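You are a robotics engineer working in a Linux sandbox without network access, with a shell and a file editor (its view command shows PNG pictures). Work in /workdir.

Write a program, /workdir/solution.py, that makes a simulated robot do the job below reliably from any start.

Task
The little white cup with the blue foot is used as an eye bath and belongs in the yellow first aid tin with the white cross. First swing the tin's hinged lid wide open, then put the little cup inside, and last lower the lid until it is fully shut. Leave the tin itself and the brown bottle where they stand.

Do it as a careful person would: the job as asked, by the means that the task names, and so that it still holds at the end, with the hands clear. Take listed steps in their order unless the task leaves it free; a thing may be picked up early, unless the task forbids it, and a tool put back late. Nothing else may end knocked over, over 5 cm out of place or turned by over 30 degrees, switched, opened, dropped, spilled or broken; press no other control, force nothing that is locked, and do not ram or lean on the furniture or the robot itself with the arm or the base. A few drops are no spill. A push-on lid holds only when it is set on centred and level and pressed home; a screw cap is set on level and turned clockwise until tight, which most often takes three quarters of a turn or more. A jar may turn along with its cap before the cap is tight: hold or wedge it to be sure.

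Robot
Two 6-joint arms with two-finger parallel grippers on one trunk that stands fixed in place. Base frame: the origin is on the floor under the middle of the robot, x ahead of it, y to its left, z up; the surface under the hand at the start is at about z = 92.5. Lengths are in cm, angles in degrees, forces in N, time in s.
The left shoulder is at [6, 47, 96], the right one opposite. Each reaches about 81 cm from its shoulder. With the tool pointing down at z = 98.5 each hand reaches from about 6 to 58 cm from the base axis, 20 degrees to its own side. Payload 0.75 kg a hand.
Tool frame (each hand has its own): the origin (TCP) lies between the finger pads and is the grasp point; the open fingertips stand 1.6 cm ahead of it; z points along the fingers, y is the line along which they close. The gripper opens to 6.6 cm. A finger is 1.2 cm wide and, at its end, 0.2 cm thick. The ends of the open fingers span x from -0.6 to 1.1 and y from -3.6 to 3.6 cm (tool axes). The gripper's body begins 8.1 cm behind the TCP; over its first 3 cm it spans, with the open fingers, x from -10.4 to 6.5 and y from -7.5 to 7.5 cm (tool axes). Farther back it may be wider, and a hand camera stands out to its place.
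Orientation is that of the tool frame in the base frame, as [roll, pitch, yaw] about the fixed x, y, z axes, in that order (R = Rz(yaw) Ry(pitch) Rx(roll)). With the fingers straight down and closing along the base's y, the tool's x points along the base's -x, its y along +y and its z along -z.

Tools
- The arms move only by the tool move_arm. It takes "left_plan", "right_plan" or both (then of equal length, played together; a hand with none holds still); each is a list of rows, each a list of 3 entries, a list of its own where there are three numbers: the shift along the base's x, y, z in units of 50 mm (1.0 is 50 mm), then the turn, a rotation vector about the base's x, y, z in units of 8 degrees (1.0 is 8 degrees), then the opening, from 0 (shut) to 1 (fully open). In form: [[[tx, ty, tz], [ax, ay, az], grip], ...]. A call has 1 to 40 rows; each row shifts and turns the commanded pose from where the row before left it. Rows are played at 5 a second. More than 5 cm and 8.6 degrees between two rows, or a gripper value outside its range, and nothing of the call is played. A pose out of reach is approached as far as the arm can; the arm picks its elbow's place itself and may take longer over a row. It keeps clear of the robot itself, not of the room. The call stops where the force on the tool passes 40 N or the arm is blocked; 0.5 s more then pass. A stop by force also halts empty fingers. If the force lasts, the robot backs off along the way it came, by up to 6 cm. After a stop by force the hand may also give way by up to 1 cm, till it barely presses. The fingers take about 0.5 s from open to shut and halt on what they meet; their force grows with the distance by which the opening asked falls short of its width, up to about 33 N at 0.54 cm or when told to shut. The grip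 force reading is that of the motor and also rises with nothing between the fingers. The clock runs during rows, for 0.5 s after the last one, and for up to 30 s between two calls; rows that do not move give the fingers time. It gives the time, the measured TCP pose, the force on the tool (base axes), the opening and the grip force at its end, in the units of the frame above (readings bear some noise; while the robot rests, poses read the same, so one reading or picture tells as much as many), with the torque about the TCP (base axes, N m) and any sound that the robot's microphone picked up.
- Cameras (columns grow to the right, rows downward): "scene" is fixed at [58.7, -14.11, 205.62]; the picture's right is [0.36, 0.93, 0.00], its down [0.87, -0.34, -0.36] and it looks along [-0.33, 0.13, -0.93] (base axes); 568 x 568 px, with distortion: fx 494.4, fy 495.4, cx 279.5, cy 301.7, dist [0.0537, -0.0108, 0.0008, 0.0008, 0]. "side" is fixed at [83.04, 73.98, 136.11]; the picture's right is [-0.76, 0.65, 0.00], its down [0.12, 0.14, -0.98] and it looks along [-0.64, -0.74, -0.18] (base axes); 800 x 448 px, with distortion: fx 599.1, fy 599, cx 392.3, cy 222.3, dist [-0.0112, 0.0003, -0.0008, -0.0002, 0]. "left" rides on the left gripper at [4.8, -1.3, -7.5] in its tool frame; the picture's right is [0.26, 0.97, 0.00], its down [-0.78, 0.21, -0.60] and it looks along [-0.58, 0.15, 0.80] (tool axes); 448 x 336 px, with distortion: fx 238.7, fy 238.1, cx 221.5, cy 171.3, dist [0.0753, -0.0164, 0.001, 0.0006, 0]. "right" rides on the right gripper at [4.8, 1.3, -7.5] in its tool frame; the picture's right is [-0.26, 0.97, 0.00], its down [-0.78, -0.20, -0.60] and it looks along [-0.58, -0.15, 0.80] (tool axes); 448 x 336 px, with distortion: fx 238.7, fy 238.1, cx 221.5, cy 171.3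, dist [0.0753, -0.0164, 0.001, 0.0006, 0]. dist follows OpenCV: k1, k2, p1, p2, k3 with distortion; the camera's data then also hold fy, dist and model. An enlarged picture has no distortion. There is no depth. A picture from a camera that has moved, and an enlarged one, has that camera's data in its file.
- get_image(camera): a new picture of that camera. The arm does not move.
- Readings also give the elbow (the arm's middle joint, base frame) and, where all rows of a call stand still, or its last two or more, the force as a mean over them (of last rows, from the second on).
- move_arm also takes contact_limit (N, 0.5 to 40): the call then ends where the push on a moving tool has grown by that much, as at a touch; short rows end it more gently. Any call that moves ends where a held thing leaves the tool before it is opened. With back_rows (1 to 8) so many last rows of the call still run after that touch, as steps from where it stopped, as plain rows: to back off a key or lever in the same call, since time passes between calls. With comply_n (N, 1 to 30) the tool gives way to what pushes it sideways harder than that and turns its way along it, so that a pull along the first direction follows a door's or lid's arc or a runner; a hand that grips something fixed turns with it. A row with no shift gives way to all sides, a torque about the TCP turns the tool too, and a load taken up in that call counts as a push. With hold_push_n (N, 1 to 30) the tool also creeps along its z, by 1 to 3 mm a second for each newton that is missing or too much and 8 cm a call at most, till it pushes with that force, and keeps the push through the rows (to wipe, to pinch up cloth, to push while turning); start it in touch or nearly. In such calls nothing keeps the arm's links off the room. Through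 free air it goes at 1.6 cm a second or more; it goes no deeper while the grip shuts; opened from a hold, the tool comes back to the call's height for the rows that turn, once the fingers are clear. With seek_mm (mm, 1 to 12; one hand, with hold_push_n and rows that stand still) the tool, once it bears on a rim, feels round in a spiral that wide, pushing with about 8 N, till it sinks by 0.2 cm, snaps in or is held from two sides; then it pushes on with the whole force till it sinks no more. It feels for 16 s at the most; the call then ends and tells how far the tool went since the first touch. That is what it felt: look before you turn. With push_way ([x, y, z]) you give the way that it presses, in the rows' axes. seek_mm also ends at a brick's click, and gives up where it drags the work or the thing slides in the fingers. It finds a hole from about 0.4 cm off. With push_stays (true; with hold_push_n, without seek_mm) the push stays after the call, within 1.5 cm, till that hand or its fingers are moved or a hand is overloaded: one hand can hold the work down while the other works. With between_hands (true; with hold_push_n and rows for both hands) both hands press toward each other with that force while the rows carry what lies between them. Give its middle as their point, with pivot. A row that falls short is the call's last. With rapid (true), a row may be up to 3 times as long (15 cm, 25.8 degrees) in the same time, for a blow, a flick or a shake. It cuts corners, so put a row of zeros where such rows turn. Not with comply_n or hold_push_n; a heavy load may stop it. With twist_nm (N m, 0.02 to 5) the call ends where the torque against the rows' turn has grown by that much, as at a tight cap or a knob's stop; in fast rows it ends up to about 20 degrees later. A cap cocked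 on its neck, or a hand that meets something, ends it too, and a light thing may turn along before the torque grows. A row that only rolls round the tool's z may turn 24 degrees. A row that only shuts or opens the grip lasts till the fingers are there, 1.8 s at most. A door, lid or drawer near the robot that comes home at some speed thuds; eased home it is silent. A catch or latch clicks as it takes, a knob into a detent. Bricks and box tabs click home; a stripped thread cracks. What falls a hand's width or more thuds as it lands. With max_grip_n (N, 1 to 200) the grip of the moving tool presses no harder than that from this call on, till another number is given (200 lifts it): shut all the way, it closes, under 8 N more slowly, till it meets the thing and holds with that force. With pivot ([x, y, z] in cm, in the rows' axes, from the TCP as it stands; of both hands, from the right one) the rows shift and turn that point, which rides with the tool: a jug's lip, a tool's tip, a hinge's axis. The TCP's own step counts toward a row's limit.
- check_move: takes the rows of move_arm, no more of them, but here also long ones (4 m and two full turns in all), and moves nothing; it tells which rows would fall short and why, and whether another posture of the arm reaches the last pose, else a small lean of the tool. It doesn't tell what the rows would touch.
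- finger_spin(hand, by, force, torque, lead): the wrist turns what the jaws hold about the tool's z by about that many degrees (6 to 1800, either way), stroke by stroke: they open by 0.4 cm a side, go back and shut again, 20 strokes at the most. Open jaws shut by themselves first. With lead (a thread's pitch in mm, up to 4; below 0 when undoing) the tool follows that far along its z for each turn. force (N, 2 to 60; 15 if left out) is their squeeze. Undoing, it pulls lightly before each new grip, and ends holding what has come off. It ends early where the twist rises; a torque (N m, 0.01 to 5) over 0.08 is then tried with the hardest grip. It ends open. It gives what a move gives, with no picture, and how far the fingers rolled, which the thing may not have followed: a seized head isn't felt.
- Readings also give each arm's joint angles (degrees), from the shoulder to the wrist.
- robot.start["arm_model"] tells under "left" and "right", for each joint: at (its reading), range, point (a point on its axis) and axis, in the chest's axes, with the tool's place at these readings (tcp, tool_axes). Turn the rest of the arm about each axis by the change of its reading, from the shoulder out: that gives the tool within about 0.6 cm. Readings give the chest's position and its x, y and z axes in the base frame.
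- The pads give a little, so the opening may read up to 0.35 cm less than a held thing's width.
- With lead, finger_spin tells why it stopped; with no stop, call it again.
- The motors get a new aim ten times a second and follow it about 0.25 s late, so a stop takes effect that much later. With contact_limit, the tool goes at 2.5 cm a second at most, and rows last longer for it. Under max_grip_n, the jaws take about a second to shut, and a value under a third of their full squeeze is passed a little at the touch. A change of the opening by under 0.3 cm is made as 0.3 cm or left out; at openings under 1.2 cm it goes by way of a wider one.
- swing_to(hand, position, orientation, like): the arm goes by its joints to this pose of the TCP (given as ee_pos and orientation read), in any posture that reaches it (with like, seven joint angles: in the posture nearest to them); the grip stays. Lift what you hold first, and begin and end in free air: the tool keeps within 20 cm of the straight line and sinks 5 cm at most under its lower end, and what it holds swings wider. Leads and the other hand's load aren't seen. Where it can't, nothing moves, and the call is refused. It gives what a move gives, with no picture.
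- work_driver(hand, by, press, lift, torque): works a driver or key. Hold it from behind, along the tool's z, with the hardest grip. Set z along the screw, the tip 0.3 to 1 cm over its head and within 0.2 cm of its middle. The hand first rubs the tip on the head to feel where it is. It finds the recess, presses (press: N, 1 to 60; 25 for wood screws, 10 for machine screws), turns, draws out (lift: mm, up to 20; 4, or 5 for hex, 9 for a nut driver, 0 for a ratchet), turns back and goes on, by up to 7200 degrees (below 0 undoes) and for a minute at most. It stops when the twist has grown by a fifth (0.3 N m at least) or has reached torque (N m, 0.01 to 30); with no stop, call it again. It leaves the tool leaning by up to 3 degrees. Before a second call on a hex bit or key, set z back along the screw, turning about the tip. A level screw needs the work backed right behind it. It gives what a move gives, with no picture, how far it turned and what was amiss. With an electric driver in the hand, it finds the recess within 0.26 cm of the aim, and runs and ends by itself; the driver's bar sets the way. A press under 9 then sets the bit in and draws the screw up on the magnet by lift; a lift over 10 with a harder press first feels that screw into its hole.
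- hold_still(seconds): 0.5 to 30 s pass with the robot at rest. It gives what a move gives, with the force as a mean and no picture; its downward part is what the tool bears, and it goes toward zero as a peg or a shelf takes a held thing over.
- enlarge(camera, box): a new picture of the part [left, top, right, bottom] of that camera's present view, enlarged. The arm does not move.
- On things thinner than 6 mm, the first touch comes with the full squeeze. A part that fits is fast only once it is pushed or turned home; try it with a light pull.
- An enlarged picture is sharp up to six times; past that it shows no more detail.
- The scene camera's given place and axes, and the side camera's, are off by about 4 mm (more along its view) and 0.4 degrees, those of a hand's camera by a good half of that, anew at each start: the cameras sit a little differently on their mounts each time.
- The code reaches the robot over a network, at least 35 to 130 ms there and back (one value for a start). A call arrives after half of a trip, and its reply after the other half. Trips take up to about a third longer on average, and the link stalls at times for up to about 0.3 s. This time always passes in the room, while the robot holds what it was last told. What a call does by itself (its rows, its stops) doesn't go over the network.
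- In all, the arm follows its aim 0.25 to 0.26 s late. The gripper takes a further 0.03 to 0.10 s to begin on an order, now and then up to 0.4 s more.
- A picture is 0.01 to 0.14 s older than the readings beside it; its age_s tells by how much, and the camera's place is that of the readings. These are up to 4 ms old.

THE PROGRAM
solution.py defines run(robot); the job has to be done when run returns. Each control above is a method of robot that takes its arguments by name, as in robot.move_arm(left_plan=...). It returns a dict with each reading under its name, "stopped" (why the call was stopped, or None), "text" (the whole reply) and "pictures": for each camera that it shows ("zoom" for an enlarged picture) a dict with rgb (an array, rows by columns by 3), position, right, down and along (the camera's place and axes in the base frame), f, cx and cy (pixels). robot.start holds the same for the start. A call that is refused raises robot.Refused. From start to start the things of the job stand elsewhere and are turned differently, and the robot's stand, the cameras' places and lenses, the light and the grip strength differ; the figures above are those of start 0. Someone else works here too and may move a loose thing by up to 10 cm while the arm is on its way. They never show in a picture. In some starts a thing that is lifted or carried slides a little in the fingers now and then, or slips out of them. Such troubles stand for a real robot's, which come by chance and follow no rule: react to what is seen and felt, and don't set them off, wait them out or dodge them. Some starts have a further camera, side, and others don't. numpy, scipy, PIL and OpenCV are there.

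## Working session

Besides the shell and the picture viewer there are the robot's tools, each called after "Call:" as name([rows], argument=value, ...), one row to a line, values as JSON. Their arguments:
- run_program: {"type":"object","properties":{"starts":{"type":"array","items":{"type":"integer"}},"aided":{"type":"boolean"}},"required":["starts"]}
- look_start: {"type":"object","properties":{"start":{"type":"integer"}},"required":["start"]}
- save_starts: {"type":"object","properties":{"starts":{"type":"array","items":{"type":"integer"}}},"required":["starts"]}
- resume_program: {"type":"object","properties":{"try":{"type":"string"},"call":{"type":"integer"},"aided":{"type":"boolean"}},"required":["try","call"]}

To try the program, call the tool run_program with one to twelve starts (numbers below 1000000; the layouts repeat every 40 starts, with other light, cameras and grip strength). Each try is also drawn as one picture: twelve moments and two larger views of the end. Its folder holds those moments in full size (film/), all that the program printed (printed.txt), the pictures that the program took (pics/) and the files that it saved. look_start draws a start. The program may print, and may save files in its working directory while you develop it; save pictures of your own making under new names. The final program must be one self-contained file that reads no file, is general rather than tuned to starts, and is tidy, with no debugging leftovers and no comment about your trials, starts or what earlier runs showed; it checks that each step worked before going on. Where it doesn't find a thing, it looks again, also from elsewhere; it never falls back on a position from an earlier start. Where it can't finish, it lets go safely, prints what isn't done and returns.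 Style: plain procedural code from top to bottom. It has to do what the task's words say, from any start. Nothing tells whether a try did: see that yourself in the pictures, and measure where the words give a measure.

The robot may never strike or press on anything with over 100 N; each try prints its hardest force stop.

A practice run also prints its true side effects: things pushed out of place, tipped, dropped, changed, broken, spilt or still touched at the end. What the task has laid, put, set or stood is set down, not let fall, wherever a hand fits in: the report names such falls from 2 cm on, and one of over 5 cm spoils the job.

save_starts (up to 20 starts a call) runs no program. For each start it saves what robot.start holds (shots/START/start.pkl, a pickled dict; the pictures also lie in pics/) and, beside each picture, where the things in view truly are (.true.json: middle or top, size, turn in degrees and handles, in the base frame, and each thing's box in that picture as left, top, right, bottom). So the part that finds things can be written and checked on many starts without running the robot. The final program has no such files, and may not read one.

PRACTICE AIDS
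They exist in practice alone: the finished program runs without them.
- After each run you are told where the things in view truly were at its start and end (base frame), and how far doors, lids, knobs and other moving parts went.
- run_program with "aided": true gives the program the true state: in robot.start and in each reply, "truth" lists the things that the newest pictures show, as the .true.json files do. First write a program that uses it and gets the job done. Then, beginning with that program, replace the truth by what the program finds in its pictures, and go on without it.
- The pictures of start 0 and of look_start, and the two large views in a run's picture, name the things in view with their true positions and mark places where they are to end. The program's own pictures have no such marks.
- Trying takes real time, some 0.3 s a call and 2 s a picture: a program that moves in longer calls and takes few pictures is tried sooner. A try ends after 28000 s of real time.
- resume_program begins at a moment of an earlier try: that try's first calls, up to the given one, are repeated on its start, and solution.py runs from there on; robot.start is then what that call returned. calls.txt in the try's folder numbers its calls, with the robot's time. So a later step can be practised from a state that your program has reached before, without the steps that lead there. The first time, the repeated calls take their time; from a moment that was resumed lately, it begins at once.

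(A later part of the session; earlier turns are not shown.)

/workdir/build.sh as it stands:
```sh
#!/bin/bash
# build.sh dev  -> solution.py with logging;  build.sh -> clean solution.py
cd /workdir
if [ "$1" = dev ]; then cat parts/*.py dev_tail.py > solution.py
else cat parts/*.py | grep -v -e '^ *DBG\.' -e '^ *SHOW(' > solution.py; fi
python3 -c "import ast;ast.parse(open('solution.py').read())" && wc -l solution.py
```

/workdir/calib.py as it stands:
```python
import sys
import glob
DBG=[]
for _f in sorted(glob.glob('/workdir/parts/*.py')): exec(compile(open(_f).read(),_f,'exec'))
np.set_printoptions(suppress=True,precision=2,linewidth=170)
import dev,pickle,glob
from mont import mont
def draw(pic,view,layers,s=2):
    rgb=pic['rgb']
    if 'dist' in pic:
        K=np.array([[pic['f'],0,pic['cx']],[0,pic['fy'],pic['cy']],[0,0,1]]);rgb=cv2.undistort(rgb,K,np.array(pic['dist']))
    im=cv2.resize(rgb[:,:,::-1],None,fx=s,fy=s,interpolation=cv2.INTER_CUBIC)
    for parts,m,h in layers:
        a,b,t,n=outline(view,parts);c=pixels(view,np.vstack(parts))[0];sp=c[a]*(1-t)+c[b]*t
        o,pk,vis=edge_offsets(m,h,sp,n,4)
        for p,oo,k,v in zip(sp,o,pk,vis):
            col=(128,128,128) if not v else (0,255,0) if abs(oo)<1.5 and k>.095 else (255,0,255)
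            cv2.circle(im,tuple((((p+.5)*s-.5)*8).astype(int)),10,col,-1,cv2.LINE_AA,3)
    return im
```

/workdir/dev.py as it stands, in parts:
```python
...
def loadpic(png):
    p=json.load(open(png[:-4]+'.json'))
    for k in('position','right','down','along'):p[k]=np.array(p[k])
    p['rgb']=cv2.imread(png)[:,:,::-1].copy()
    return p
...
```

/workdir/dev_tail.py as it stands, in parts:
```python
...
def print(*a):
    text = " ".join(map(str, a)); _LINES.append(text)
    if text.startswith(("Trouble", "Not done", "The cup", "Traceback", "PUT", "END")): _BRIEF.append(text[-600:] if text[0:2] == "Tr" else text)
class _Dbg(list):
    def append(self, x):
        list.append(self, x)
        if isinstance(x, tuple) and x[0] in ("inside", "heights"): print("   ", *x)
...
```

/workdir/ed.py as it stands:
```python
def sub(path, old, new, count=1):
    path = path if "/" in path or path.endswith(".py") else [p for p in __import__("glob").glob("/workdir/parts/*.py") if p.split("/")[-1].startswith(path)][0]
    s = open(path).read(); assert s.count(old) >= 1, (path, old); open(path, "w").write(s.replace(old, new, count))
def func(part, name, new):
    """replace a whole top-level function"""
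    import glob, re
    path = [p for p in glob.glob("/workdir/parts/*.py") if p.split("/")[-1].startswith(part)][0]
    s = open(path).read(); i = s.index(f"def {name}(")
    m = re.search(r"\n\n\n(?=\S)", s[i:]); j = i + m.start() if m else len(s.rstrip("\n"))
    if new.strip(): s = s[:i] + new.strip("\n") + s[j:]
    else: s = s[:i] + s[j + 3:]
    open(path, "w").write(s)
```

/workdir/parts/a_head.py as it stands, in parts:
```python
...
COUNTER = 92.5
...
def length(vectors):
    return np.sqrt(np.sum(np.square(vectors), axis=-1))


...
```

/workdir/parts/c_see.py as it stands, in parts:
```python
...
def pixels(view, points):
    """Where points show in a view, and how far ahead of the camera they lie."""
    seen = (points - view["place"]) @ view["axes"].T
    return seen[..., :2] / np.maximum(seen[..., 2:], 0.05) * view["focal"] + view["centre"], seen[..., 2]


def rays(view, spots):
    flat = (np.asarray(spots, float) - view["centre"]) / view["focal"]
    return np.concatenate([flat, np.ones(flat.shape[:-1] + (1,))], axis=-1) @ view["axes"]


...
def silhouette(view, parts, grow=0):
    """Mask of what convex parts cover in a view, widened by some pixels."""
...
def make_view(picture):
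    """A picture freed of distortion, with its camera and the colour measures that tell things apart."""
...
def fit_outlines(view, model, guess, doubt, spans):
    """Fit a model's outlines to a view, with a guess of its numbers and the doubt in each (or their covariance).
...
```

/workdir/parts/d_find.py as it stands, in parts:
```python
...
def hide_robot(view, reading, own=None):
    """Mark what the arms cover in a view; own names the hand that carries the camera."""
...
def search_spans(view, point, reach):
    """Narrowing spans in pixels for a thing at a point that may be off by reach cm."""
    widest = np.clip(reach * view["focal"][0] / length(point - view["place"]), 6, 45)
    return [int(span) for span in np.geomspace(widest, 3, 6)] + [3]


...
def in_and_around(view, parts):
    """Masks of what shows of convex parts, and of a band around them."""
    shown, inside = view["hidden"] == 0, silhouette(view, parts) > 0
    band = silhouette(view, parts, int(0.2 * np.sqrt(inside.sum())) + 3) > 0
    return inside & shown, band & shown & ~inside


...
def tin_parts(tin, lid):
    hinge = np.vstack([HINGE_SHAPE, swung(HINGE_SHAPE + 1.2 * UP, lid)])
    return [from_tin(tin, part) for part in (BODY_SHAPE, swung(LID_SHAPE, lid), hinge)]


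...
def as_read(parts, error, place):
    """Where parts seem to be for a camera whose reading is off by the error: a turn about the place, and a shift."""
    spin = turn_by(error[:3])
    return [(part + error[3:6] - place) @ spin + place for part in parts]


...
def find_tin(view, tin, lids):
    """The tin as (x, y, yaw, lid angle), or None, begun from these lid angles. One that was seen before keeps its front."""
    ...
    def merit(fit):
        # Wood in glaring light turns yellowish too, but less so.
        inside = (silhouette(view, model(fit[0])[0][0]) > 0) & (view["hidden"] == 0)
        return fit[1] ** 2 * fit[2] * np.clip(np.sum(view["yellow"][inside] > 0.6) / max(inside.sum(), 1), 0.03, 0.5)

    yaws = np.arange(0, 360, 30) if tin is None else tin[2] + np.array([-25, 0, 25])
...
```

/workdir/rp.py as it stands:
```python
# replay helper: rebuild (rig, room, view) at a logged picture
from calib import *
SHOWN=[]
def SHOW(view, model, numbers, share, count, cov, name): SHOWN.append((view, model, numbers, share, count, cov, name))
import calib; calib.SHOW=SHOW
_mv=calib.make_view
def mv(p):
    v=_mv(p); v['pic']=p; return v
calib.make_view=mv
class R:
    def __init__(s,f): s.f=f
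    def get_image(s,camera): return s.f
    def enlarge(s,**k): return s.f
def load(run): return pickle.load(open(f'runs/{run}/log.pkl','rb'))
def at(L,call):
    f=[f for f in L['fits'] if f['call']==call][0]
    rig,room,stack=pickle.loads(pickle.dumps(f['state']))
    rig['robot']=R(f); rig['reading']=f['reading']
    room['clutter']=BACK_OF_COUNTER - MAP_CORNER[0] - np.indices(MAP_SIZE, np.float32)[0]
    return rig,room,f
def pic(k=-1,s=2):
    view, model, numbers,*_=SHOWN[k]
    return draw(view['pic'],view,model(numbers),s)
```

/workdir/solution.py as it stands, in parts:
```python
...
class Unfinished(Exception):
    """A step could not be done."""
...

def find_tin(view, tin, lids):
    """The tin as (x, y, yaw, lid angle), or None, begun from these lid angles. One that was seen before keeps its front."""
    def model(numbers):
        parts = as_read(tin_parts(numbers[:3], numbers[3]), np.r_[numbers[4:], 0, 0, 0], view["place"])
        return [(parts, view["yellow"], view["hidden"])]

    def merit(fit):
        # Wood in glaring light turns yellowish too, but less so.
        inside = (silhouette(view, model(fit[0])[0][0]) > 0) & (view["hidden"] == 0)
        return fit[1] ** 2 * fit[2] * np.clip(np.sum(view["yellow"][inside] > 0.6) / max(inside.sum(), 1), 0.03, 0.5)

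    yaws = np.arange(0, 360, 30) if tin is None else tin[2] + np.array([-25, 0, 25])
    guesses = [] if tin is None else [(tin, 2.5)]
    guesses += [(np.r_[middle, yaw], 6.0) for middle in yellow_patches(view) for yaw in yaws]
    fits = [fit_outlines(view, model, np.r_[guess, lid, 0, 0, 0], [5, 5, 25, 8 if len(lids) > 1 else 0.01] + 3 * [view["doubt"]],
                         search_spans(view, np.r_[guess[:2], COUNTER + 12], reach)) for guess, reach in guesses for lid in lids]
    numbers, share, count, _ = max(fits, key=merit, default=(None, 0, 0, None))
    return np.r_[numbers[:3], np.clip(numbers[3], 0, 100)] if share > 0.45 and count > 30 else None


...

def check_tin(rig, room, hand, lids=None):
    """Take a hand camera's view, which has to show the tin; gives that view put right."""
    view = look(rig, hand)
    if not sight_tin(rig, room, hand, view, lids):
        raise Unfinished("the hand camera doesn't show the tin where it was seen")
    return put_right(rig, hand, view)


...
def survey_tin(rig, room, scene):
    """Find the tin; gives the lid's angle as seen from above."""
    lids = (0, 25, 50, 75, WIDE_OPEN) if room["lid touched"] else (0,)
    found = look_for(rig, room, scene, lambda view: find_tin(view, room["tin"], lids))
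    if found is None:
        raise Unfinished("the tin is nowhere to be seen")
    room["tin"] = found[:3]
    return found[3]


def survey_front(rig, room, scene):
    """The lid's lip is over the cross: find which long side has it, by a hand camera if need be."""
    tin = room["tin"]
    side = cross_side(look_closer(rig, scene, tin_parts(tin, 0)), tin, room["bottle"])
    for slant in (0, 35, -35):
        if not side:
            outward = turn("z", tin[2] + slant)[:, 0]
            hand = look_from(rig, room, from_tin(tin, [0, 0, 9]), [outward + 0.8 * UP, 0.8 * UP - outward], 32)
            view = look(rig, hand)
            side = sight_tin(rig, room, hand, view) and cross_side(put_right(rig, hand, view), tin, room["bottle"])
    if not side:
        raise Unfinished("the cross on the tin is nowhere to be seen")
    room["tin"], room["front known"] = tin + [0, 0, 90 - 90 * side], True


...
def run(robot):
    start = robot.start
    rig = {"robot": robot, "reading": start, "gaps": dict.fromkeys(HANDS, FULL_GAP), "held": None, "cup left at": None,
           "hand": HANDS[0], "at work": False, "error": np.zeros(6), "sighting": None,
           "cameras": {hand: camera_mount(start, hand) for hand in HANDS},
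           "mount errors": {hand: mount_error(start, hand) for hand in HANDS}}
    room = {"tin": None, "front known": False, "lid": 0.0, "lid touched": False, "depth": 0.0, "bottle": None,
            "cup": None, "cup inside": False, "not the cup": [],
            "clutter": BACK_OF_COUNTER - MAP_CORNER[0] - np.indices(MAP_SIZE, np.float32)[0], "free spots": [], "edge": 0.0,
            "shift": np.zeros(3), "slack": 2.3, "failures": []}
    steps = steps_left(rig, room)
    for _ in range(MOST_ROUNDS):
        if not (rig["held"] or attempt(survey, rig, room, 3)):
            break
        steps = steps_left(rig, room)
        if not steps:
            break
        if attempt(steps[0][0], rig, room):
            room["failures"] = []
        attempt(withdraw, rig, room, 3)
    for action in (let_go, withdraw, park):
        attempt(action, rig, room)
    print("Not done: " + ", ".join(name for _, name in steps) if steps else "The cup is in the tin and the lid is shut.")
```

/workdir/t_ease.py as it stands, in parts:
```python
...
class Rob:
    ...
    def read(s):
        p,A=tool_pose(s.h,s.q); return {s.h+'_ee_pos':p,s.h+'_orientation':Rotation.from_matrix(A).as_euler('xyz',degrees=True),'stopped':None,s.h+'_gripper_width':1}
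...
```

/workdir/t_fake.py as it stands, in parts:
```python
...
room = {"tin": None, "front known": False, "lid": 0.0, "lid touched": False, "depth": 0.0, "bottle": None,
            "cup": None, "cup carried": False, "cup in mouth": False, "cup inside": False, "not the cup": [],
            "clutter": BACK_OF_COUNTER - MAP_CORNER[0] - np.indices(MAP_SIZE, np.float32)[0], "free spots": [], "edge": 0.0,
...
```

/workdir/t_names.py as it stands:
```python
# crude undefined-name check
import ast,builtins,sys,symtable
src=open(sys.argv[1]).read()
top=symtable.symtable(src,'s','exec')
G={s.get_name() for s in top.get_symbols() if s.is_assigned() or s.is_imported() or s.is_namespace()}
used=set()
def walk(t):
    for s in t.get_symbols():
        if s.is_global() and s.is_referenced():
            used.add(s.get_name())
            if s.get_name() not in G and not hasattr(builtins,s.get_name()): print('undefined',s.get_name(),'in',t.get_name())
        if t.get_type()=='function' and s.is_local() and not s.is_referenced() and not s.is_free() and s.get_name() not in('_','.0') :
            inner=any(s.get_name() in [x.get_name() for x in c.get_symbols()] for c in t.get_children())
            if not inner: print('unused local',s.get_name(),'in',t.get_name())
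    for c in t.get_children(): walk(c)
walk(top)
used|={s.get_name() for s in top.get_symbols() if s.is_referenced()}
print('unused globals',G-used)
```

View /workdir/m.png

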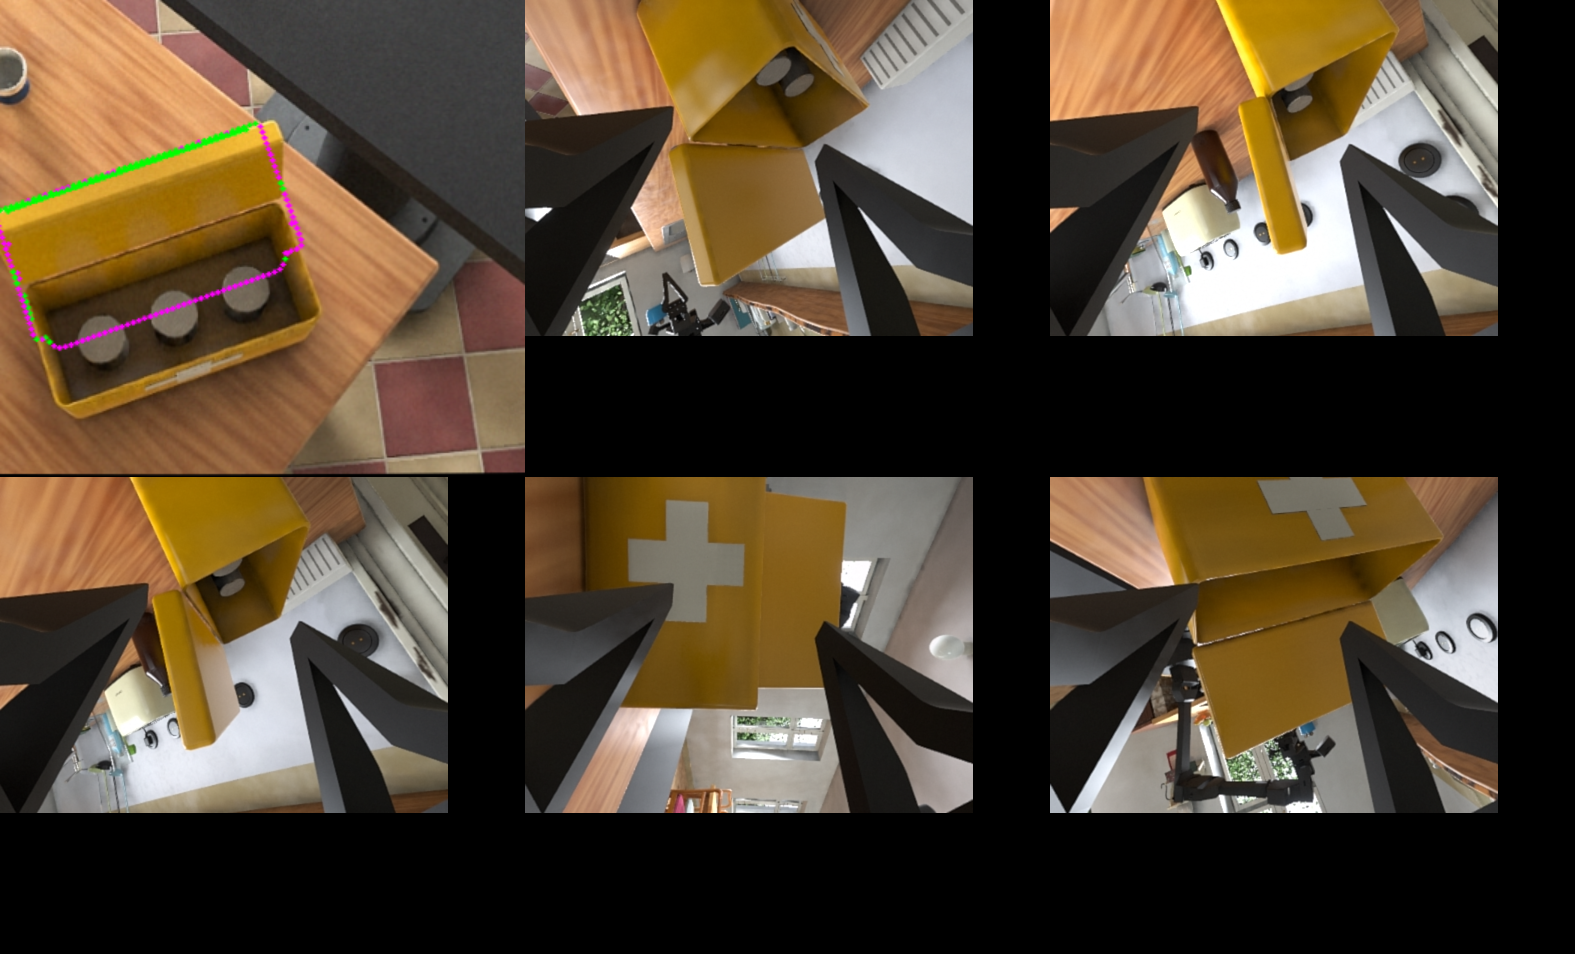

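```bash
cd /workdir && export OMP_NUM_THREADS=1 && cat > t_merit.py <<'E'
# collect features of all find_tin candidate fits on logged scene pictures
from rp import *
_fo=calib.fit_outlines; FITS=[]
def fo(*a):
    o=_fo(*a); FITS.append((a[1],o)); return o
calib.fit_outlines=fo
def feats(v,tin,lids,true,name):
    FITS.clear(); calib.find_tin(v,tin,lids); rows=[]
    for model,o in FITS:
        parts=model(o[0])[0][0]; shown=v['hidden']==0; Y=(v['yellow']>0.6)&shown
        ins=(silhouette(v,parts)>0)&shown
        inside,around=in_and_around(v,parts)
        g=silhouette(v,parts,2)>0
        rows.append([length(o[0][:2]-true[:2]),abs((o[0][2]-true[2]+90)%180-90),o[0][3],o[1],o[2],Y[ins].sum(),ins.sum(),Y[around].sum(),Y[around&~g].sum(),around.sum(),Y[~g].sum()])
    return name,true,np.array(rows)
out=[]; part=int(sys.argv[1])
if part==0:
    R_='runs/024_start310/pics/'
    for n in ('113','121','146','242'):
        v=calib.make_view(dev.loadpic(R_+n+'_scene.png')); out.append(feats(v,np.array([47.5,-.25,57.92]),(0,25,50,75,98),np.array([47.3,-.8,59,100]),'310_'+n))
for run in sorted(r[5:] for p in ('019','020','022','023') for r in glob.glob(f'runs/{p}*'))[part::2]:
    L=load(run); n=0
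    for f in L['fits']:
        if f['state'] and f['state'][2]==['survey'] and 'scene' in f['pictures']:
            T={t['name']:t for t in f.get('truth') or []}
            if 'first aid tin' not in T or 'first aid tin lid' not in T: continue
            room=f['state'][1]; true=np.r_[T['first aid tin']['centre'][:2],T['first aid tin']['yaw']-90,T['first aid tin lid']['now']]
            v=calib.make_view(f['pictures']['scene']); hide_robot(v,f['reading'],'scene')
            n+=1
            if n>5: break
            out.append(feats(v,room['tin'] if n>1 else None,(0,25,50,75,98) if n>1 else (0,),true,f'{run}_{f["call"]}'))
pickle.dump(out,open(f'merit{part}.pkl','wb')); print(len(out))
E
(timeout 570 python3 t_merit.py 0 & timeout 570 python3 t_merit.py 1; wait) 2>&1 | tail
```

```text
109
112
```

```bash
cd /workdir && cat > t_merit2.py <<'E'
import pickle,numpy as np
D=pickle.load(open('merit0.pkl','rb'))+pickle.load(open('merit1.pkl','rb'))
def evalm(name,m,show=6):
    res=[]
    for n,true,R in D:
        ok=(R[:,0]<2.0)&(R[:,1]<6)&((R[:,2]>65)==(true[3]>65))
        M=m(*R[:,3:].T)
        if not ok.any(): res.append((0,n,true[3],'none')); continue
        if ok.all(): continue
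        b=np.where(~ok,M,-1).argmax()
        res.append((M[ok].max()/max(M[b],1e-9),n,true[3],R[b,:5].round(1).tolist()))
    res.sort(key=lambda r:r[0]); print(name,'below 1:',sum(r[0]<1 for r in res),'below 1.3:',sum(r[0]<1.3 for r in res),'below 2:',sum(r[0]<2 for r in res),len(res))
    for r in res[:show]: print('    %.2f'%r[0],*r[1:])
evalm('now',lambda s,c,yi,ni,ya,yg,na,yo:s*s*c*np.clip(yi/np.maximum(ni,1),.03,.5),12)
evalm('band4',lambda s,c,yi,ni,ya,yg,na,yo:s*s*c*np.clip(yi/np.maximum(ni,1),.03,.5)*(yi/np.maximum(yi+ya,1))**4,12)
evalm('band8',lambda s,c,yi,ni,ya,yg,na,yo:s*s*c*np.clip(yi/np.maximum(ni,1),.03,.5)*(yi/np.maximum(yi+ya,1))**8)
evalm('all4',lambda s,c,yi,ni,ya,yg,na,yo:s*s*c*(yi/np.maximum(yi+yo,1))**4)
evalm('band8only',lambda s,c,yi,ni,ya,yg,na,yo:s*s*c*((yi+1)/(yi+ya+1))**8*np.clip(yi/np.maximum(ni,1),.03,.25))
E
python3 t_merit2.py
```

```text
now below 1: 6 below 1.3: 14 below 2: 65 221
    0.80 310_146 100.0 [6.7, 0.0, -15.9, 0.6, 151.0]
    0.80 310_121 100.0 [6.7, 0.0, -16.0, 0.6, 150.0]
    0.89 020_start132_90 100.0 [6.3, 0.1, -6.9, 0.6, 112.0]
    0.89 310_113 100.0 [6.6, 0.0, -9.5, 0.6, 149.0]
    0.94 022_start51_153 98.6 [0.9, 0.6, -19.6, 0.8, 141.0]
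    0.97 310_242 100.0 [7.0, 1.5, -9.8, 0.6, 146.0]
    1.04 019_start51_211 98.8 [0.9, 0.2, -19.3, 0.7, 135.0]
    1.08 020_start132_178 100.0 [6.3, 0.1, -7.1, 0.6, 110.0]
    1.10 019_start75_253 96.0 [0.4, 0.3, 47.2, 0.8, 143.0]
    1.11 019_start51_109 98.8 [1.0, 0.2, 53.3, 0.8, 143.0]
    1.11 023_start273_98 98.0 [1.5, 0.7, -15.6, 0.8, 174.0]
    1.17 019_start51_118 98.8 [1.0, 0.2, 53.3, 0.8, 141.0]
band4 below 1: 2 below 1.3: 6 below 2: 33 221
    0.93 310_146 100.0 [6.7, 0.0, -15.9, 0.6, 151.0]
    0.94 310_121 100.0 [6.7, 0.0, -16.0, 0.6, 150.0]
    1.02 310_113 100.0 [6.6, 0.0, -9.5, 0.6, 149.0]
    1.05 020_start132_90 100.0 [6.3, 0.1, -6.9, 0.6, 112.0]
    1.14 310_242 100.0 [7.0, 1.5, -9.8, 0.6, 146.0]
    1.29 020_start132_178 100.0 [6.3, 0.1, -7.1, 0.6, 110.0]
    1.39 022_start51_153 98.6 [0.9, 0.6, -19.6, 0.8, 141.0]
    1.42 019_start75_253 96.0 [0.4, 0.3, 47.2, 0.8, 143.0]
    1.42 020_start133_41 -0.0 [2.1, 1.3, 57.0, 0.6, 125.0]
    1.43 019_start51_109 98.8 [1.0, 0.2, 53.3, 0.8, 143.0]
    1.49 020_start133_31 -0.0 [2.1, 1.3, 57.2, 0.6, 124.0]
    1.51 019_start51_118 98.8 [1.0, 0.2, 53.3, 0.8, 141.0]
band8 below 1: 0 below 1.3: 4 below 2: 23 221
    1.09 310_146 100.0 [6.7, 0.0, -15.9, 0.6, 151.0]
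    1.10 310_121 100.0 [6.7, 0.0, -16.0, 0.6, 150.0]
    1.17 310_113 100.0 [6.6, 0.0, -9.5, 0.6, 149.0]
    1.25 020_start132_90 100.0 [6.3, 0.1, -6.9, 0.6, 112.0]
    1.33 310_242 100.0 [7.0, 1.5, -9.8, 0.6, 146.0]
    1.38 020_start133_41 -0.0 [2.1, 1.3, 57.0, 0.6, 125.0]
all4 below 1: 0 below 1.3: 4 below 2: 26 221
    1.23 019_start75_253 96.0 [0.4, 0.3, 47.2, 0.8, 143.0]
    1.24 019_start51_109 98.8 [1.0, 0.2, 53.3, 0.8, 143.0]
    1.26 022_start51_153 98.6 [0.9, 0.6, -19.6, 0.8, 141.0]
    1.30 020_start132_90 100.0 [6.3, 0.1, -6.9, 0.6, 112.0]
    1.31 019_start51_118 98.8 [1.0, 0.2, 53.3, 0.8, 141.0]
    1.33 019_start51_211 98.8 [1.0, 0.2, 53.1, 0.7, 128.0]
band8only below 1: 0 below 1.3: 0 below 2: 24 221
    1.38 020_start133_41 -0.0 [2.1, 1.3, 57.0, 0.6, 125.0]
    1.45 020_start133_31 -0.0 [2.1, 1.3, 57.2, 0.6, 124.0]
    1.45 020_start133_11 -0.0 [2.1, 1.3, 56.8, 0.6, 126.0]
    1.46 310_146 100.0 [6.7, 0.0, -15.9, 0.6, 151.0]
    1.47 310_121 100.0 [6.7, 0.0, -16.0, 0.6, 150.0]
    1.56 023_start279_306 -0.0 [1.0, 0.4, 97.0, 0.7, 101.0]
```

```bash
cd /workdir && sed -i '/^evalm(/d' t_merit2.py && cat >> t_merit2.py <<'E'
Y=lambda yi,ni,top:np.clip(yi/np.maximum(ni,1),.03,top)
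if __name__=='__main__':
  for k in (4,8,12):
    evalm(f'all{k} sqrt',lambda s,c,yi,ni,ya,yg,na,yo:s*s*c**.5*((yi+1)/(yi+yo+1))**k,4)
    evalm(f'band{k} sqrt',lambda s,c,yi,ni,ya,yg,na,yo:s*s*c**.5*((yi+1)/(yi+ya+1))**k*Y(yi,ni,.25),4)
  evalm('yi^4 share^2',lambda s,c,yi,ni,ya,yg,na,yo:s*s*(yi+1)**4,6)
  evalm('yi^6 share^2',lambda s,c,yi,ni,ya,yg,na,yo:s*s*(yi+1)**6,6)
  evalm('yi^4 share^2 c',lambda s,c,yi,ni,ya,yg,na,yo:s*s*c*(yi+1)**4,6)
E
python3 t_merit2.py
```

```text
all4 sqrt below 1: 0 below 1.3: 0 below 2: 26 221
    1.33 019_start51_109 98.8 [1.0, 0.2, 53.3, 0.8, 143.0]
    1.33 019_start75_253 96.0 [0.4, 0.3, 47.2, 0.8, 143.0]
    1.35 022_start51_153 98.6 [0.9, 0.6, -19.6, 0.8, 141.0]
    1.38 020_start133_41 -0.0 [2.1, 1.3, 57.0, 0.6, 125.0]
band4 sqrt below 1: 0 below 1.3: 0 below 2: 28 221
    1.32 020_start133_41 -0.0 [2.1, 1.3, 57.0, 0.6, 125.0]
    1.37 020_start133_31 -0.0 [2.1, 1.3, 57.2, 0.6, 124.0]
    1.38 020_start133_11 -0.0 [2.1, 1.3, 56.8, 0.6, 126.0]
    1.39 310_121 100.0 [6.7, 0.0, -16.0, 0.6, 150.0]
all8 sqrt below 1: 0 below 1.3: 0 below 2: 19 221
    1.40 020_start133_41 -0.0 [2.1, 1.3, 57.0, 0.6, 125.0]
    1.45 023_start279_306 -0.0 [1.0, 0.4, 97.0, 0.7, 101.0]
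    1.45 020_start133_31 -0.0 [2.1, 1.3, 57.2, 0.6, 124.0]
    1.47 020_start133_11 -0.0 [2.1, 1.3, 56.8, 0.6, 126.0]
band8 sqrt below 1: 0 below 1.3: 1 below 2: 20 221
    1.28 020_start133_41 -0.0 [2.1, 1.3, 57.0, 0.6, 125.0]
    1.33 020_start133_31 -0.0 [2.1, 1.3, 57.2, 0.6, 124.0]
    1.34 020_start133_11 -0.0 [2.1, 1.3, 56.8, 0.6, 126.0]
    1.43 020_start133_21 -0.0 [2.1, 1.3, 57.3, 0.6, 122.0]
all12 sqrt below 1: 0 below 1.3: 0 below 2: 9 221
    1.42 020_start133_41 -0.0 [2.1, 1.3, 57.0, 0.6, 125.0]
    1.47 020_start133_31 -0.0 [2.1, 1.3, 57.2, 0.6, 124.0]
    1.47 023_start279_306 -0.0 [1.0, 0.4, 97.0, 0.7, 101.0]
    1.49 020_start133_11 -0.0 [2.1, 1.3, 56.8, 0.6, 126.0]
band12 sqrt below 1: 0 below 1.3: 3 below 2: 10 221
    1.24 020_start133_41 -0.0 [2.1, 1.3, 57.0, 0.6, 125.0]
    1.29 020_start133_11 -0.0 [2.1, 1.3, 56.8, 0.6, 126.0]
    1.29 020_start133_31 -0.0 [2.1, 1.3, 57.2, 0.6, 124.0]
    1.38 020_start133_21 -0.0 [2.1, 1.3, 57.3, 0.6, 122.0]
yi^4 share^2 below 1: 0 below 1.3: 1 below 2: 22 221
    1.30 020_start133_41 -0.0 [2.1, 1.3, 57.0, 0.6, 125.0]
    1.33 020_start133_31 -0.0 [2.1, 1.3, 57.2, 0.6, 124.0]
    1.35 020_start133_11 -0.0 [2.1, 1.3, 56.8, 0.6, 126.0]
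    1.37 023_start279_306 -0.0 [1.0, 0.4, 97.0, 0.7, 101.0]
    1.41 020_start133_21 -0.0 [2.1, 1.3, 57.3, 0.6, 122.0]
    1.49 019_start51_109 98.8 [1.0, 0.2, 53.3, 0.8, 143.0]
yi^6 share^2 below 1: 0 below 1.3: 0 below 2: 17 221
    1.31 020_start133_41 -0.0 [2.1, 1.3, 57.0, 0.6, 125.0]
    1.34 020_start133_31 -0.0 [2.1, 1.3, 57.2, 0.6, 124.0]
    1.36 020_start133_11 -0.0 [2.1, 1.3, 56.8, 0.6, 126.0]
    1.39 023_start279_306 -0.0 [1.0, 0.4, 97.0, 0.7, 101.0]
    1.43 020_start133_21 -0.0 [2.1, 1.3, 57.3, 0.6, 122.0]
    1.69 019_start51_109 98.8 [1.0, 0.2, 53.3, 0.8, 143.0]
yi^4 share^2 c below 1: 0 below 1.3: 1 below 2: 24 221
    1.30 019_start75_253 96.0 [0.4, 0.3, 47.2, 0.8, 143.0]
    1.30 019_start51_109 98.8 [1.0, 0.2, 53.3, 0.8, 143.0]
    1.31 022_start51_153 98.6 [0.9, 0.6, -19.6, 0.8, 141.0]
    1.34 020_start132_90 100.0 [6.3, 0.1, -6.9, 0.6, 112.0]
    1.37 019_start51_118 98.8 [1.0, 0.2, 53.3, 0.8, 141.0]
    1.40 019_start51_211 98.8 [1.0, 0.2, 53.1, 0.7, 128.0]
```

```bash
cd /workdir && export OMP_NUM_THREADS=1 && python3 - <<'E'
from ed import *
sub("d",'''        # Wood in glaring light turns yellowish too, but less so.
        inside = (silhouette(view, model(fit[0])[0][0]) > 0) & (view["hidden"] == 0)
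        return fit[1] ** 2 * fit[2] * np.clip(np.sum(view["yellow"][inside] > 0.6) / max(inside.sum(), 1), 0.03, 0.5)
''','''        # Besides lying on edges, the outline has to take in the deep yellow; wood in glaring light is only yellowish.
        covered = np.sum(silhouette(view, model(fit[0])[0][0]) * (view["yellow"] > 0.6) * (view["hidden"] == 0))
        return fit[1] ** 2 * fit[2] ** 0.5 * (float(covered) + 1) ** 8
''')
E
python3 - <<'E'
exec(open('/workdir/t_merit2.py').read().split("if __name__")[0])
m=lambda s,c,yi,ni,ya,yg,na,yo:s*s*c**.5*(yi+1)**8
evalm('new',m,10)
res=[]
for n,true,R in D:
    M=m(*R[:,3:].T); far=(R[:,0]>3)|(R[:,1]>10)
    if far.any(): res.append((round(M[~far].max()/M[far].max(),1),n))
    b=R[M.argmax()]
    if b[0]>1.3 or b[3]<0.55 or (true[3]>65 and abs(b[2]-true[3])>6): print('pick',n,true[3],b[:5].round(1))
print(sorted(res)[:8])
E
cat t_all.py | head -30
```

```text
new below 1: 0 below 1.3: 0 below 2: 16 221
    1.43 020_start133_41 -0.0 [2.1, 1.3, 57.0, 0.6, 125.0]
    1.48 020_start133_31 -0.0 [2.1, 1.3, 57.2, 0.6, 124.0]
    1.49 023_start279_306 -0.0 [1.0, 0.4, 97.0, 0.7, 101.0]
    1.50 020_start133_11 -0.0 [2.1, 1.3, 56.8, 0.6, 126.0]
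    1.60 020_start133_21 -0.0 [2.1, 1.3, 57.3, 0.6, 122.0]
    1.75 020_start135_74 98.0 [0.1, 0.5, 54.0, 0.6, 77.0]
    1.78 020_start135_158 98.0 [0.1, 0.6, 53.9, 0.6, 75.0]
    1.80 019_start51_109 98.8 [1.0, 0.2, 53.3, 0.8, 143.0]
    1.82 019_start75_253 96.0 [0.4, 0.3, 47.2, 0.8, 143.0]
    1.87 019_start51_118 98.8 [1.0, 0.2, 53.3, 0.8, 141.0]
pick 020_start133_11 -0.0 [  1.4   0.5  34.7   0.7 149. ]
pick 020_start133_21 -0.0 [  1.4   0.5  34.7   0.7 149. ]
pick 020_start133_31 -0.0 [  1.4   0.5  34.7   0.7 147. ]
pick 020_start133_41 -0.0 [  1.4   0.5  34.7   0.7 145. ]
pick 019_start41_1 -0.0 [  1.3   0.2  -0.    0.8 200. ]
pick 019_start41_94 98.8 [  1.4   0.3  98.1   1.  152. ]
pick 019_start41_167 98.8 [  1.4   0.3  98.2   1.  152. ]
pick 020_start124_234 -0.0 [  1.5   0.   29.2   0.8 127. ]
pick 023_start273_1 -0.0 [  1.7   0.2  -0.    0.7 103. ]
pick 023_start273_98 98.0 [  1.4   0.6  97.3   0.8 130. ]
pick 023_start273_178 98.0 [  1.4   0.6  97.4   0.8 133. ]
pick 023_start273_240 -0.0 [  1.3   0.6   0.8   0.7 102. ]
pick 023_start276_81 98.7 [ 1.8  0.4 97.   0.9 87. ]
pick 023_start276_154 98.7 [ 1.9  0.4 96.9  0.9 88. ]
[(np.float64(1.9), '020_start132_90'), (np.float64(2.3), '020_start132_178'), (np.float64(2.5), '310_121'), (np.float64(2.5), '310_146'), (np.float64(2.6), '310_113'), (np.float64(3.0), '310_242'), (np.float64(3.2), '022_start151_309'), (np.float64(3.3), '022_start151_229')]
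# perception on every saved start
from rp import *
import os,time
from multiprocessing import Pool
def one(s):
    d=pickle.load(open(f'shots/{s}/start.pkl','rb'));t=dev.truth(s)
    v=mv(d['pictures']['scene']);hide_robot(v,d)
    SHOWN.clear()
    tin=find_tin(v,None,(0,)); share=SHOWN[-1][3] if SHOWN else 0
    cup=find_cup(v,counter_spots(0.6));b=find_bottle(v)
    e=[np.inf if tin is None else length(tin[:2]-t['tin'][:2]), np.inf if tin is None else abs((tin[2]-t['yaw']+90)%180-90),
       np.inf if cup is None else length(cup[:2]-t['cup'][:2])+(cup[3]>0)*50,
       (0 if b is None else -1) if t['bottle'] is None else np.inf if b is None else length(b-t['bottle'][:2])]
    edge=None
    if tin is not None:
        things=tin_parts(tin[:3],0)+([] if b is None else bottle_parts(b))+([] if cup is None else cup_parts(*cup_frame(cup)))
        c,free,edge=counter_maps(v,things); edge=(edge,len(free))
    return s,np.array(e),share,edge
if __name__=='__main__':
    S=sorted(int(x) for x in os.listdir('shots')) if len(sys.argv)<2 else [int(a) for a in sys.argv[1:]]
    with Pool(2) as P: R_=P.map(one,S)
    for s,e,share,edge in R_:
        if e[0]>2 or e[1]>2 or e[2]>2 or e[3]>2 or share<0.8 or edge is None or edge[1]<15 or len(sys.argv)>1: print(s,e,round(share,2),edge)
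    print('n',len(R_),'median',np.median([r[1] for r in R_],axis=0))
```

```bash
cd /workdir && export OMP_NUM_THREADS=1 && timeout 500 python3 t_all.py; echo; grep -h " inside " runs/02[0-3]_start*/log.txt | grep -v survey | awk '{print $2}' | sort -n | tr '\n' ' '; echo; for k in tin cup find; do echo -n "$k shares: "; grep -h "FIT [0-9]* $k " runs/02[23]_start*/log.txt | sed 's/.*share \([0-9.]*\).*/\1/' | sort -n | awk '{a[NR]=$1} END {printf "n=%d: ",NR; for(i=1;i<=14;i++) printf "%s ",a[i]; print "... median",a[int(NR/2)]}'; done; grep -h "Trouble" runs/02[234]_start*/log.txt runs/024_start*/printed.txt 2>/dev/null | cut -c1-90 | sort | uniq -c
```

```text
2 [0.75 0.01 0.57 0.5 ] 0.7 (np.float64(32.0), 61)
4 [0.98 0.22 1.03 0.92] 0.62 (np.float64(31.0), 51)
10 [1.19 0.36 0.75 0.65] 0.79 (np.float64(33.0), 54)
14 [ 0.44  0.11  0.65 -1.  ] 0.77 (np.float64(27.0), 131)
16 [0.97 0.61 0.66 0.6 ] 0.76 (np.float64(26.0), 104)
17 [0.77 1.21 0.75 0.68] 0.78 (np.float64(35.0), 50)
19 [0.81 0.53 1.08  inf] 0.72 (np.float64(31.0), 22)
26 [1.8  0.03 1.66 1.58] 0.79 (np.float64(29.0), 57)
29 [ 0.48  1.57  0.87 -1.  ] 0.7 (np.float64(37.0), 40)
34 [ 0.17  0.05  0.35 -1.  ] 0.78 (np.float64(32.0), 39)
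38 [0.67 0.41 1.27 1.12] 0.75 (np.float64(36.0), 31)
40 [0.58 0.12 0.4  0.28] 0.71 (np.float64(26.0), 88)
42 [0.69 0.55 1.05  inf] 0.7 (np.float64(32.0), 38)
48 [0.8  0.25 0.8  0.71] 0.8 (np.float64(31.0), 71)
50 [1.15 0.22 1.24 1.26] 0.79 (np.float64(31.0), 45)
52 [0.87 0.33 0.54 0.22] 0.76 (np.float64(42.0), 24)
55 [ 0.83  0.6   0.55 -1.  ] 0.73 (np.float64(27.0), 78)
57 [0.8  0.31 0.56 0.67] 0.64 (np.float64(34.0), 23)
59 [0.56 0.12 0.63 0.6 ] 0.74 (np.float64(31.0), 39)
133 [0.85 0.31 0.74 0.63] 0.69 (np.float64(28.5), 53)
201 [ 0.91  0.18  1.14 -1.  ] 0.79 (np.float64(31.0), 71)
202 [0.34 0.14 0.31 0.3 ] 0.78 (np.float64(31.0), 59)
203 [ 0.66  0.47  0.69 -1.  ] 0.79 (np.float64(27.0), 64)
205 [1.04 0.07 0.79 0.68] 0.75 (np.float64(27.0), 44)
207 [0.67 0.22 0.48 0.63] 0.8 (np.float64(27.0), 38)
208 [0.26 0.29 0.48 0.44] 0.72 (np.float64(32.0), 42)
209 [0.31 0.16 0.47 0.31] 0.72 (np.float64(36.0), 50)
210 [0.09 0.14 0.08 0.13] 0.72 (np.float64(31.0), 58)
214 [ 1.16  0.17  1.11 -1.  ] 0.73 (np.float64(26.0), 84)
216 [0.9  0.28 0.59 0.75] 0.76 (np.float64(26.0), 104)
217 [0.71 0.55 0.35 0.28] 0.71 (np.float64(37.0), 62)
218 [0.79 0.01 0.71 0.69] 0.64 (np.float64(27.0), 92)
n 80 median [0.7  0.24 0.62 0.44]

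0.05 0.1 0.1 0.1 0.1 0.1 0.1 0.1 0.1 0.1 0.1 0.1 0.1 0.1 0.1 0.1 0.1 0.1 0.1 0.1 0.1 0.1 0.1 0.1 0.1 0.1 0.1 0.1 0.1 0.1 0.1 0.1 0.1 0.15 0.15 0.15 0.15 0.2 0.2 0.25 0.25 0.35 0.7 0.75 0.85 0.95 1.0 1.0 1.0 1.0 1.0 1.0 1.0 1.0 1.0 1.0 1.0 1.0 1.0 1.0 1.0 1.0 1.0 1.0 1.0 1.0 1.0 1.0 1.0 1.0 1.0 1.0 1.0 
tin shares: n=376: 0.00 0.00 0.00 0.00 0.00 0.00 0.10 0.30 0.32 0.39 0.39 0.39 0.47 0.47 ... median 0.88
cup shares: n=99: 0.01 0.02 0.02 0.02 0.12 0.57 0.57 0.58 0.58 0.67 0.73 0.73 0.74 0.74 ... median 0.87
find shares: n=138: 0.64 0.67 0.69 0.69 0.69 0.70 0.70 0.70 0.72 0.72 0.72 0.73 0.74 0.75 ... median 0.89
      1 Trouble: no arm can safely reach the cup and the tin
      7 Trouble: the cup isn't where it was seen
      1 Trouble: the cup slipped out of the fingers
      2 Trouble: the fingertip missed the lid's lip
      7 Trouble: the hand camera doesn't show the tin where it was seen
```

```bash
cd /workdir && export OMP_NUM_THREADS=1 && python3 - <<'E'
from ed import *
sub("d",'''def find_tin(view, tin, lids):
    """The tin as (x, y, yaw, lid angle), or None, begun from these lid angles. One that was seen before keeps its front."""
''','''def find_tin(view, tin, lids, doubted=()):
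    """The tin as (x, y, yaw, lid angle), or None, begun from these lid angles.

    One that was seen before keeps its front. A place counts for less each time that it has been doubted.
    """
''')
sub("d",'''        return fit[1] ** 2 * fit[2] ** 0.5 * (float(covered) + 1) ** 8
''','''        doubts = sum(length(fit[0][:2] - place[:2]) < 2.5 for place in doubted)
        return fit[1] ** 2 * fit[2] ** 0.5 * (float(covered) + 1) ** 8 * 0.4 ** doubts
''')
sub("g",'''def check_tin(rig, room, hand, lids=None):''','''def doubt_tin(room, what):
    room["not the tin"].append(room["tin"])
    raise Unfinished(f"the hand camera doesn't show {what} where it should be")


def check_tin(rig, room, hand, lids=None):''')
sub("g",'''lids):
        raise Unfinished("the hand camera doesn't show the tin where it was seen")''','''lids):
        doubt_tin(room, "the tin")''')
sub("g",'''            return
    raise Unfinished("the hand camera doesn't show the tin where it was seen")''','''            return
    doubt_tin(room, "the tin")''')
sub("g",'''        raise Unfinished("the cross on the tin is nowhere to be seen")''','''        doubt_tin(room, "the cross on the tin")''')
sub("g",'''find_tin(view, room["tin"], lids))''','''find_tin(view, room["tin"], lids, room["not the tin"]))''')
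sub("h",'''"cup": None, "cup inside": False, "not the cup": [],''','''"cup": None, "cup inside": False, "not the cup": [], "not the tin": [],''')
E
sed -i 's/"not the cup": \[\],/"not the cup": [], "not the tin": [],/' t_fake.py
./build.sh && python3 t_names.py solution.py | grep -v "unused local"; python3 t_fake.py 30 2>&1 | tail -6; python3 t_310.py | grep -v "^   "; cat > t_doubt.py <<'E'
from rp import *
R_='runs/024_start310/pics/'
v=calib.make_view(dev.loadpic(R_+'146_scene.png')); true=np.array([47.2,-.9,58.8]); false=np.array([43.7,-6.4,59.])
L=(0,25,50,75,98)
print('from false prior', calib.find_tin(v,false,L,[]), calib.find_tin(v,false,L,[false]))
print('true doubted 1,2', calib.find_tin(v,true,L,[true]), calib.find_tin(v,true,L,[true,true]), calib.find_tin(v,false,L,[true,true,false]))
E
python3 t_doubt.py
```

```text
1612 solution.py
unused globals {'ROLL_RADIUS', 'run', 'turned_shape'}
[ 48.29  -0.35 418.28] [ 40.44 -30.11  -1.59   0.  ] [ 39.9 -29.6  95.1] 28.0 22 1.3830008506774902
open 46 7.445071458816528 98.0
pick 64 40.49631977081299
put 108 48.58420395851135 min x [ 29.8  -29.12  94.38]
shut 162 54.38060903549194
done 166
[ 47.85   0.31 237.91   0.  ]
[47.85  0.31 57.91]
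113 [47.19 -0.85 58.81 96.02]
121 [47.17 -0.89 58.8  95.77]
146 [47.2  -0.83 58.78 96.15]
242 [46.97 -1.1  60.2  95.88]
from false prior [43.68 -6.41 58.99  0.  ] [45.41 -3.85 59.   77.34]
true doubted 1,2 [43.7  -6.41 58.99  0.  ] [43.7  -6.41 58.99  0.  ] [45.41 -3.85 59.   77.34]
```

```bash
cd /workdir && export OMP_NUM_THREADS=1 && cp old/parts6/*.py parts/ && python3 - <<'E'
from ed import *
func("d","yellow_patches",'''def middle_of(view, spots):
    """The (x, y), at the height of the tin's top, of the middle of the box around these pixels."""
    ray = rays(view, (spots.min(axis=0) + spots.max(axis=0)) / 2)
    return (view["place"] + ray * (COUNTER + 12 - view["place"][2]) / min(ray[2], -1e-3))[:2]


def yellow_patches(view):
    """The (x, y) of the largest yellow patches that could be the tin."""
    mask = cv2.morphologyEx(((view["yellow"] > 0.4) & (view["hidden"] == 0)).astype(np.uint8),
                            cv2.MORPH_OPEN, np.ones((3, 3), np.uint8))
    _, labels, stats, _ = cv2.connectedComponentsWithStats(mask)
    for k in 1 + np.argsort(-stats[1:, cv2.CC_STAT_AREA])[:3]:
        middle = middle_of(view, np.argwhere(labels == k)[:, ::-1])
        area = stats[k, cv2.CC_STAT_AREA] * (pixels(view, np.r_[middle, COUNTER + 12])[1] / view["focal"][0]) ** 2
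        if 15 < middle[0] < 85 and abs(middle[1]) < 55 and 60 < area < 1200:
            yield middle
''')
func("d","find_tin",'''def find_tin(view, tin, lids):
    """The tin as (x, y, yaw, lid angle), or None, begun from these lid angles. One that was seen before keeps its front."""
    def model(numbers):
        parts = as_read(tin_parts(numbers[:3], numbers[3]), np.r_[numbers[4:], 0, 0, 0], view["place"])
        return [(parts, view["yellow"], view["hidden"])]

    def merit(fit):
        # Besides lying on edges, the outline has to take in the deep yellow; wood in glaring light is only yellowish.
        covered = np.sum(silhouette(view, model(fit[0])[0][0]) * (view["yellow"] > 0.6) * (view["hidden"] == 0))
        moved = 0.0 if tin is None else length(fit[0][:2] - tin[:2])
        return fit[1] ** 2 * fit[2] ** 0.5 * (float(covered) + 1) ** 8 / (1 + (moved / 6) ** 2)

    yaws = np.arange(0, 360, 30) if tin is None else tin[2] + np.array([-25, 0, 25])
    guesses = [] if tin is None else [(np.r_[tin, lid], 2.5) for lid in lids]
    for middle, yaw, lid in itertools.product(yellow_patches(view), yaws, lids):
        aside = middle_of(view, pixels(view, np.vstack(tin_parts(np.r_[middle, yaw], lid)))[0]) - middle
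        guesses.append((np.r_[middle - aside, yaw, lid], 6.0))
    fits = [fit_outlines(view, model, np.r_[guess, 0, 0, 0], [5, 5, 25, 8 if len(lids) > 1 else 0.01] + 3 * [view["doubt"]],
                         search_spans(view, np.r_[guess[:2], COUNTER + 12], reach)) for guess, reach in guesses]
    numbers, share, count, _ = max(fits, key=merit, default=(None, 0, 0, None))
    SHOW(view, model, numbers, share, count, _, "find")
    return np.r_[numbers[:3], np.clip(numbers[3], 0, 100)] if share > 0.45 and count > 30 else None
''')
E
cat > t_find.py <<'E'
# find_tin on all logged survey scene pictures: with the logged prior, and with a prior 7 cm off
from rp import *
from multiprocessing import Pool
def chk(name,v,prior,true,seed):
    out=[]; rnd=np.random.default_rng(seed); a=rnd.uniform(0,7)
    for kind,p in (('prior',prior),('moved',None if prior is None else prior+[7*np.cos(a),7*np.sin(a),rnd.normal()*5])):
        if p is None and kind=='moved': continue
        f=calib.find_tin(v,p,(0,) if p is None else (0,25,50,75,98))
        ok=f is not None and length(f[:2]-true[:2])<2.2 and abs((f[2]-true[2]+90)%180-90)<4 and ((f[3]>90) if true[3]>94 else (f[3]<65 or true[3]>55))
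        out.append((kind,ok,name,true,f))
    return out
def one(run):
    out=[]
    if run=='310':
        for k,n in enumerate(('113','121','146','242')):
            v=calib.make_view(dev.loadpic('runs/024_start310/pics/'+n+'_scene.png')); out+=chk('310_'+n,v,np.array([47.5,-.25,57.92]),np.array([47.3,-.8,59,100]),k)
            print('false prior',calib.find_tin(v,np.array([43.7,-6.4,59.]),(0,25,50,75,98)))
        return out
    L=load(run); n=0
    for f in L['fits']:
        if f['state'] and f['state'][2]==['survey'] and 'scene' in f['pictures']:
            T={t['name']:t for t in f.get('truth') or []}
            if 'first aid tin' not in T or 'first aid tin lid' not in T: continue
            room=f['state'][1]; true=np.r_[T['first aid tin']['centre'][:2],T['first aid tin']['yaw']-90,T['first aid tin lid']['now']]
            v=calib.make_view(f['pictures']['scene']); hide_robot(v,f['reading'],'scene'); n+=1
            if n>5 or (n>1 and run=='020_start133'): break
            out+=chk(f'{run}_{f["call"]}',v,room['tin'] if n>1 else None,true,f['call'])
    return out
if __name__=='__main__':
    runs=['310']+sorted(r[5:] for p in ('019','020','022','023') for r in glob.glob(f'runs/{p}*'))
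    with Pool(2) as P: R_=sum(P.map(one,runs,1),[])
    for k in ('prior','moved'):
        print(k,sum(r[1] for r in R_ if r[0]==k),'/',sum(r[0]==k for r in R_))
        for r in R_:
            if r[0]==k and not r[1]: print('  ',*r[2:])
E
timeout 575 python3 t_find.py
```

```text
false prior [47.19 -0.86 58.8  96.01]
false prior [47.17 -0.89 58.8  95.76]
false prior [47.2  -0.84 58.78 96.12]
false prior [46.97 -1.11 60.19 95.87]
prior 217 / 217
moved 165 / 169
   022_start133_75 [39.5  4.1 35.  98.6] None
   022_start133_104 [39.5  4.1 35.  98.6] None
   022_start133_124 [39.5  4.1 35.  98.6] None
   022_start133_218 [ 39.5   4.   35.  100. ] None
```

```bash
cd /workdir && export OMP_NUM_THREADS=1 && python3 - <<'E'
from ed import *
func("d","yellow_patches",'''def yellow_patches(view):
    """The (x, y) of the largest yellowish and deep yellow patches that could be the tin."""
    for least in (0.4, 0.6):
        mask = cv2.morphologyEx(((view["yellow"] > least) & (view["hidden"] == 0)).astype(np.uint8),
                                cv2.MORPH_OPEN, np.ones((3, 3), np.uint8))
        _, labels, stats, _ = cv2.connectedComponentsWithStats(mask)
        for k in 1 + np.argsort(-stats[1:, cv2.CC_STAT_AREA])[:3]:
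            middle = middle_of(view, np.argwhere(labels == k)[:, ::-1])
            area = stats[k, cv2.CC_STAT_AREA] * (pixels(view, np.r_[middle, COUNTER + 12])[1] / view["focal"][0]) ** 2
            if 15 < middle[0] < 85 and abs(middle[1]) < 55 and 60 < area < 1200:
                yield middle
''')
E
timeout 280 python3 t_all.py | awk '{gsub(/[\[\]]/," ")} $2>1.9 || $3>2 || $1=="n" || $1==133'; timeout 290 python3 - <<'E'
import sys; sys.argv=['x']
from t_find import *
with Pool(2) as P: R_=sum(P.map(one,['022_start133','310','020_start132','023_start279','019_start51','023_start273'],1),[])
print(sum(r[1] for r in R_),len(R_)); [print(r) for r in R_ if not r[1]]
E
```

```text
133  0.85 0.31 0.74 0.63  0.69 (np.float64(28.5), 53)
n 80 median  0.7  0.23 0.62 0.44 
49 49
```

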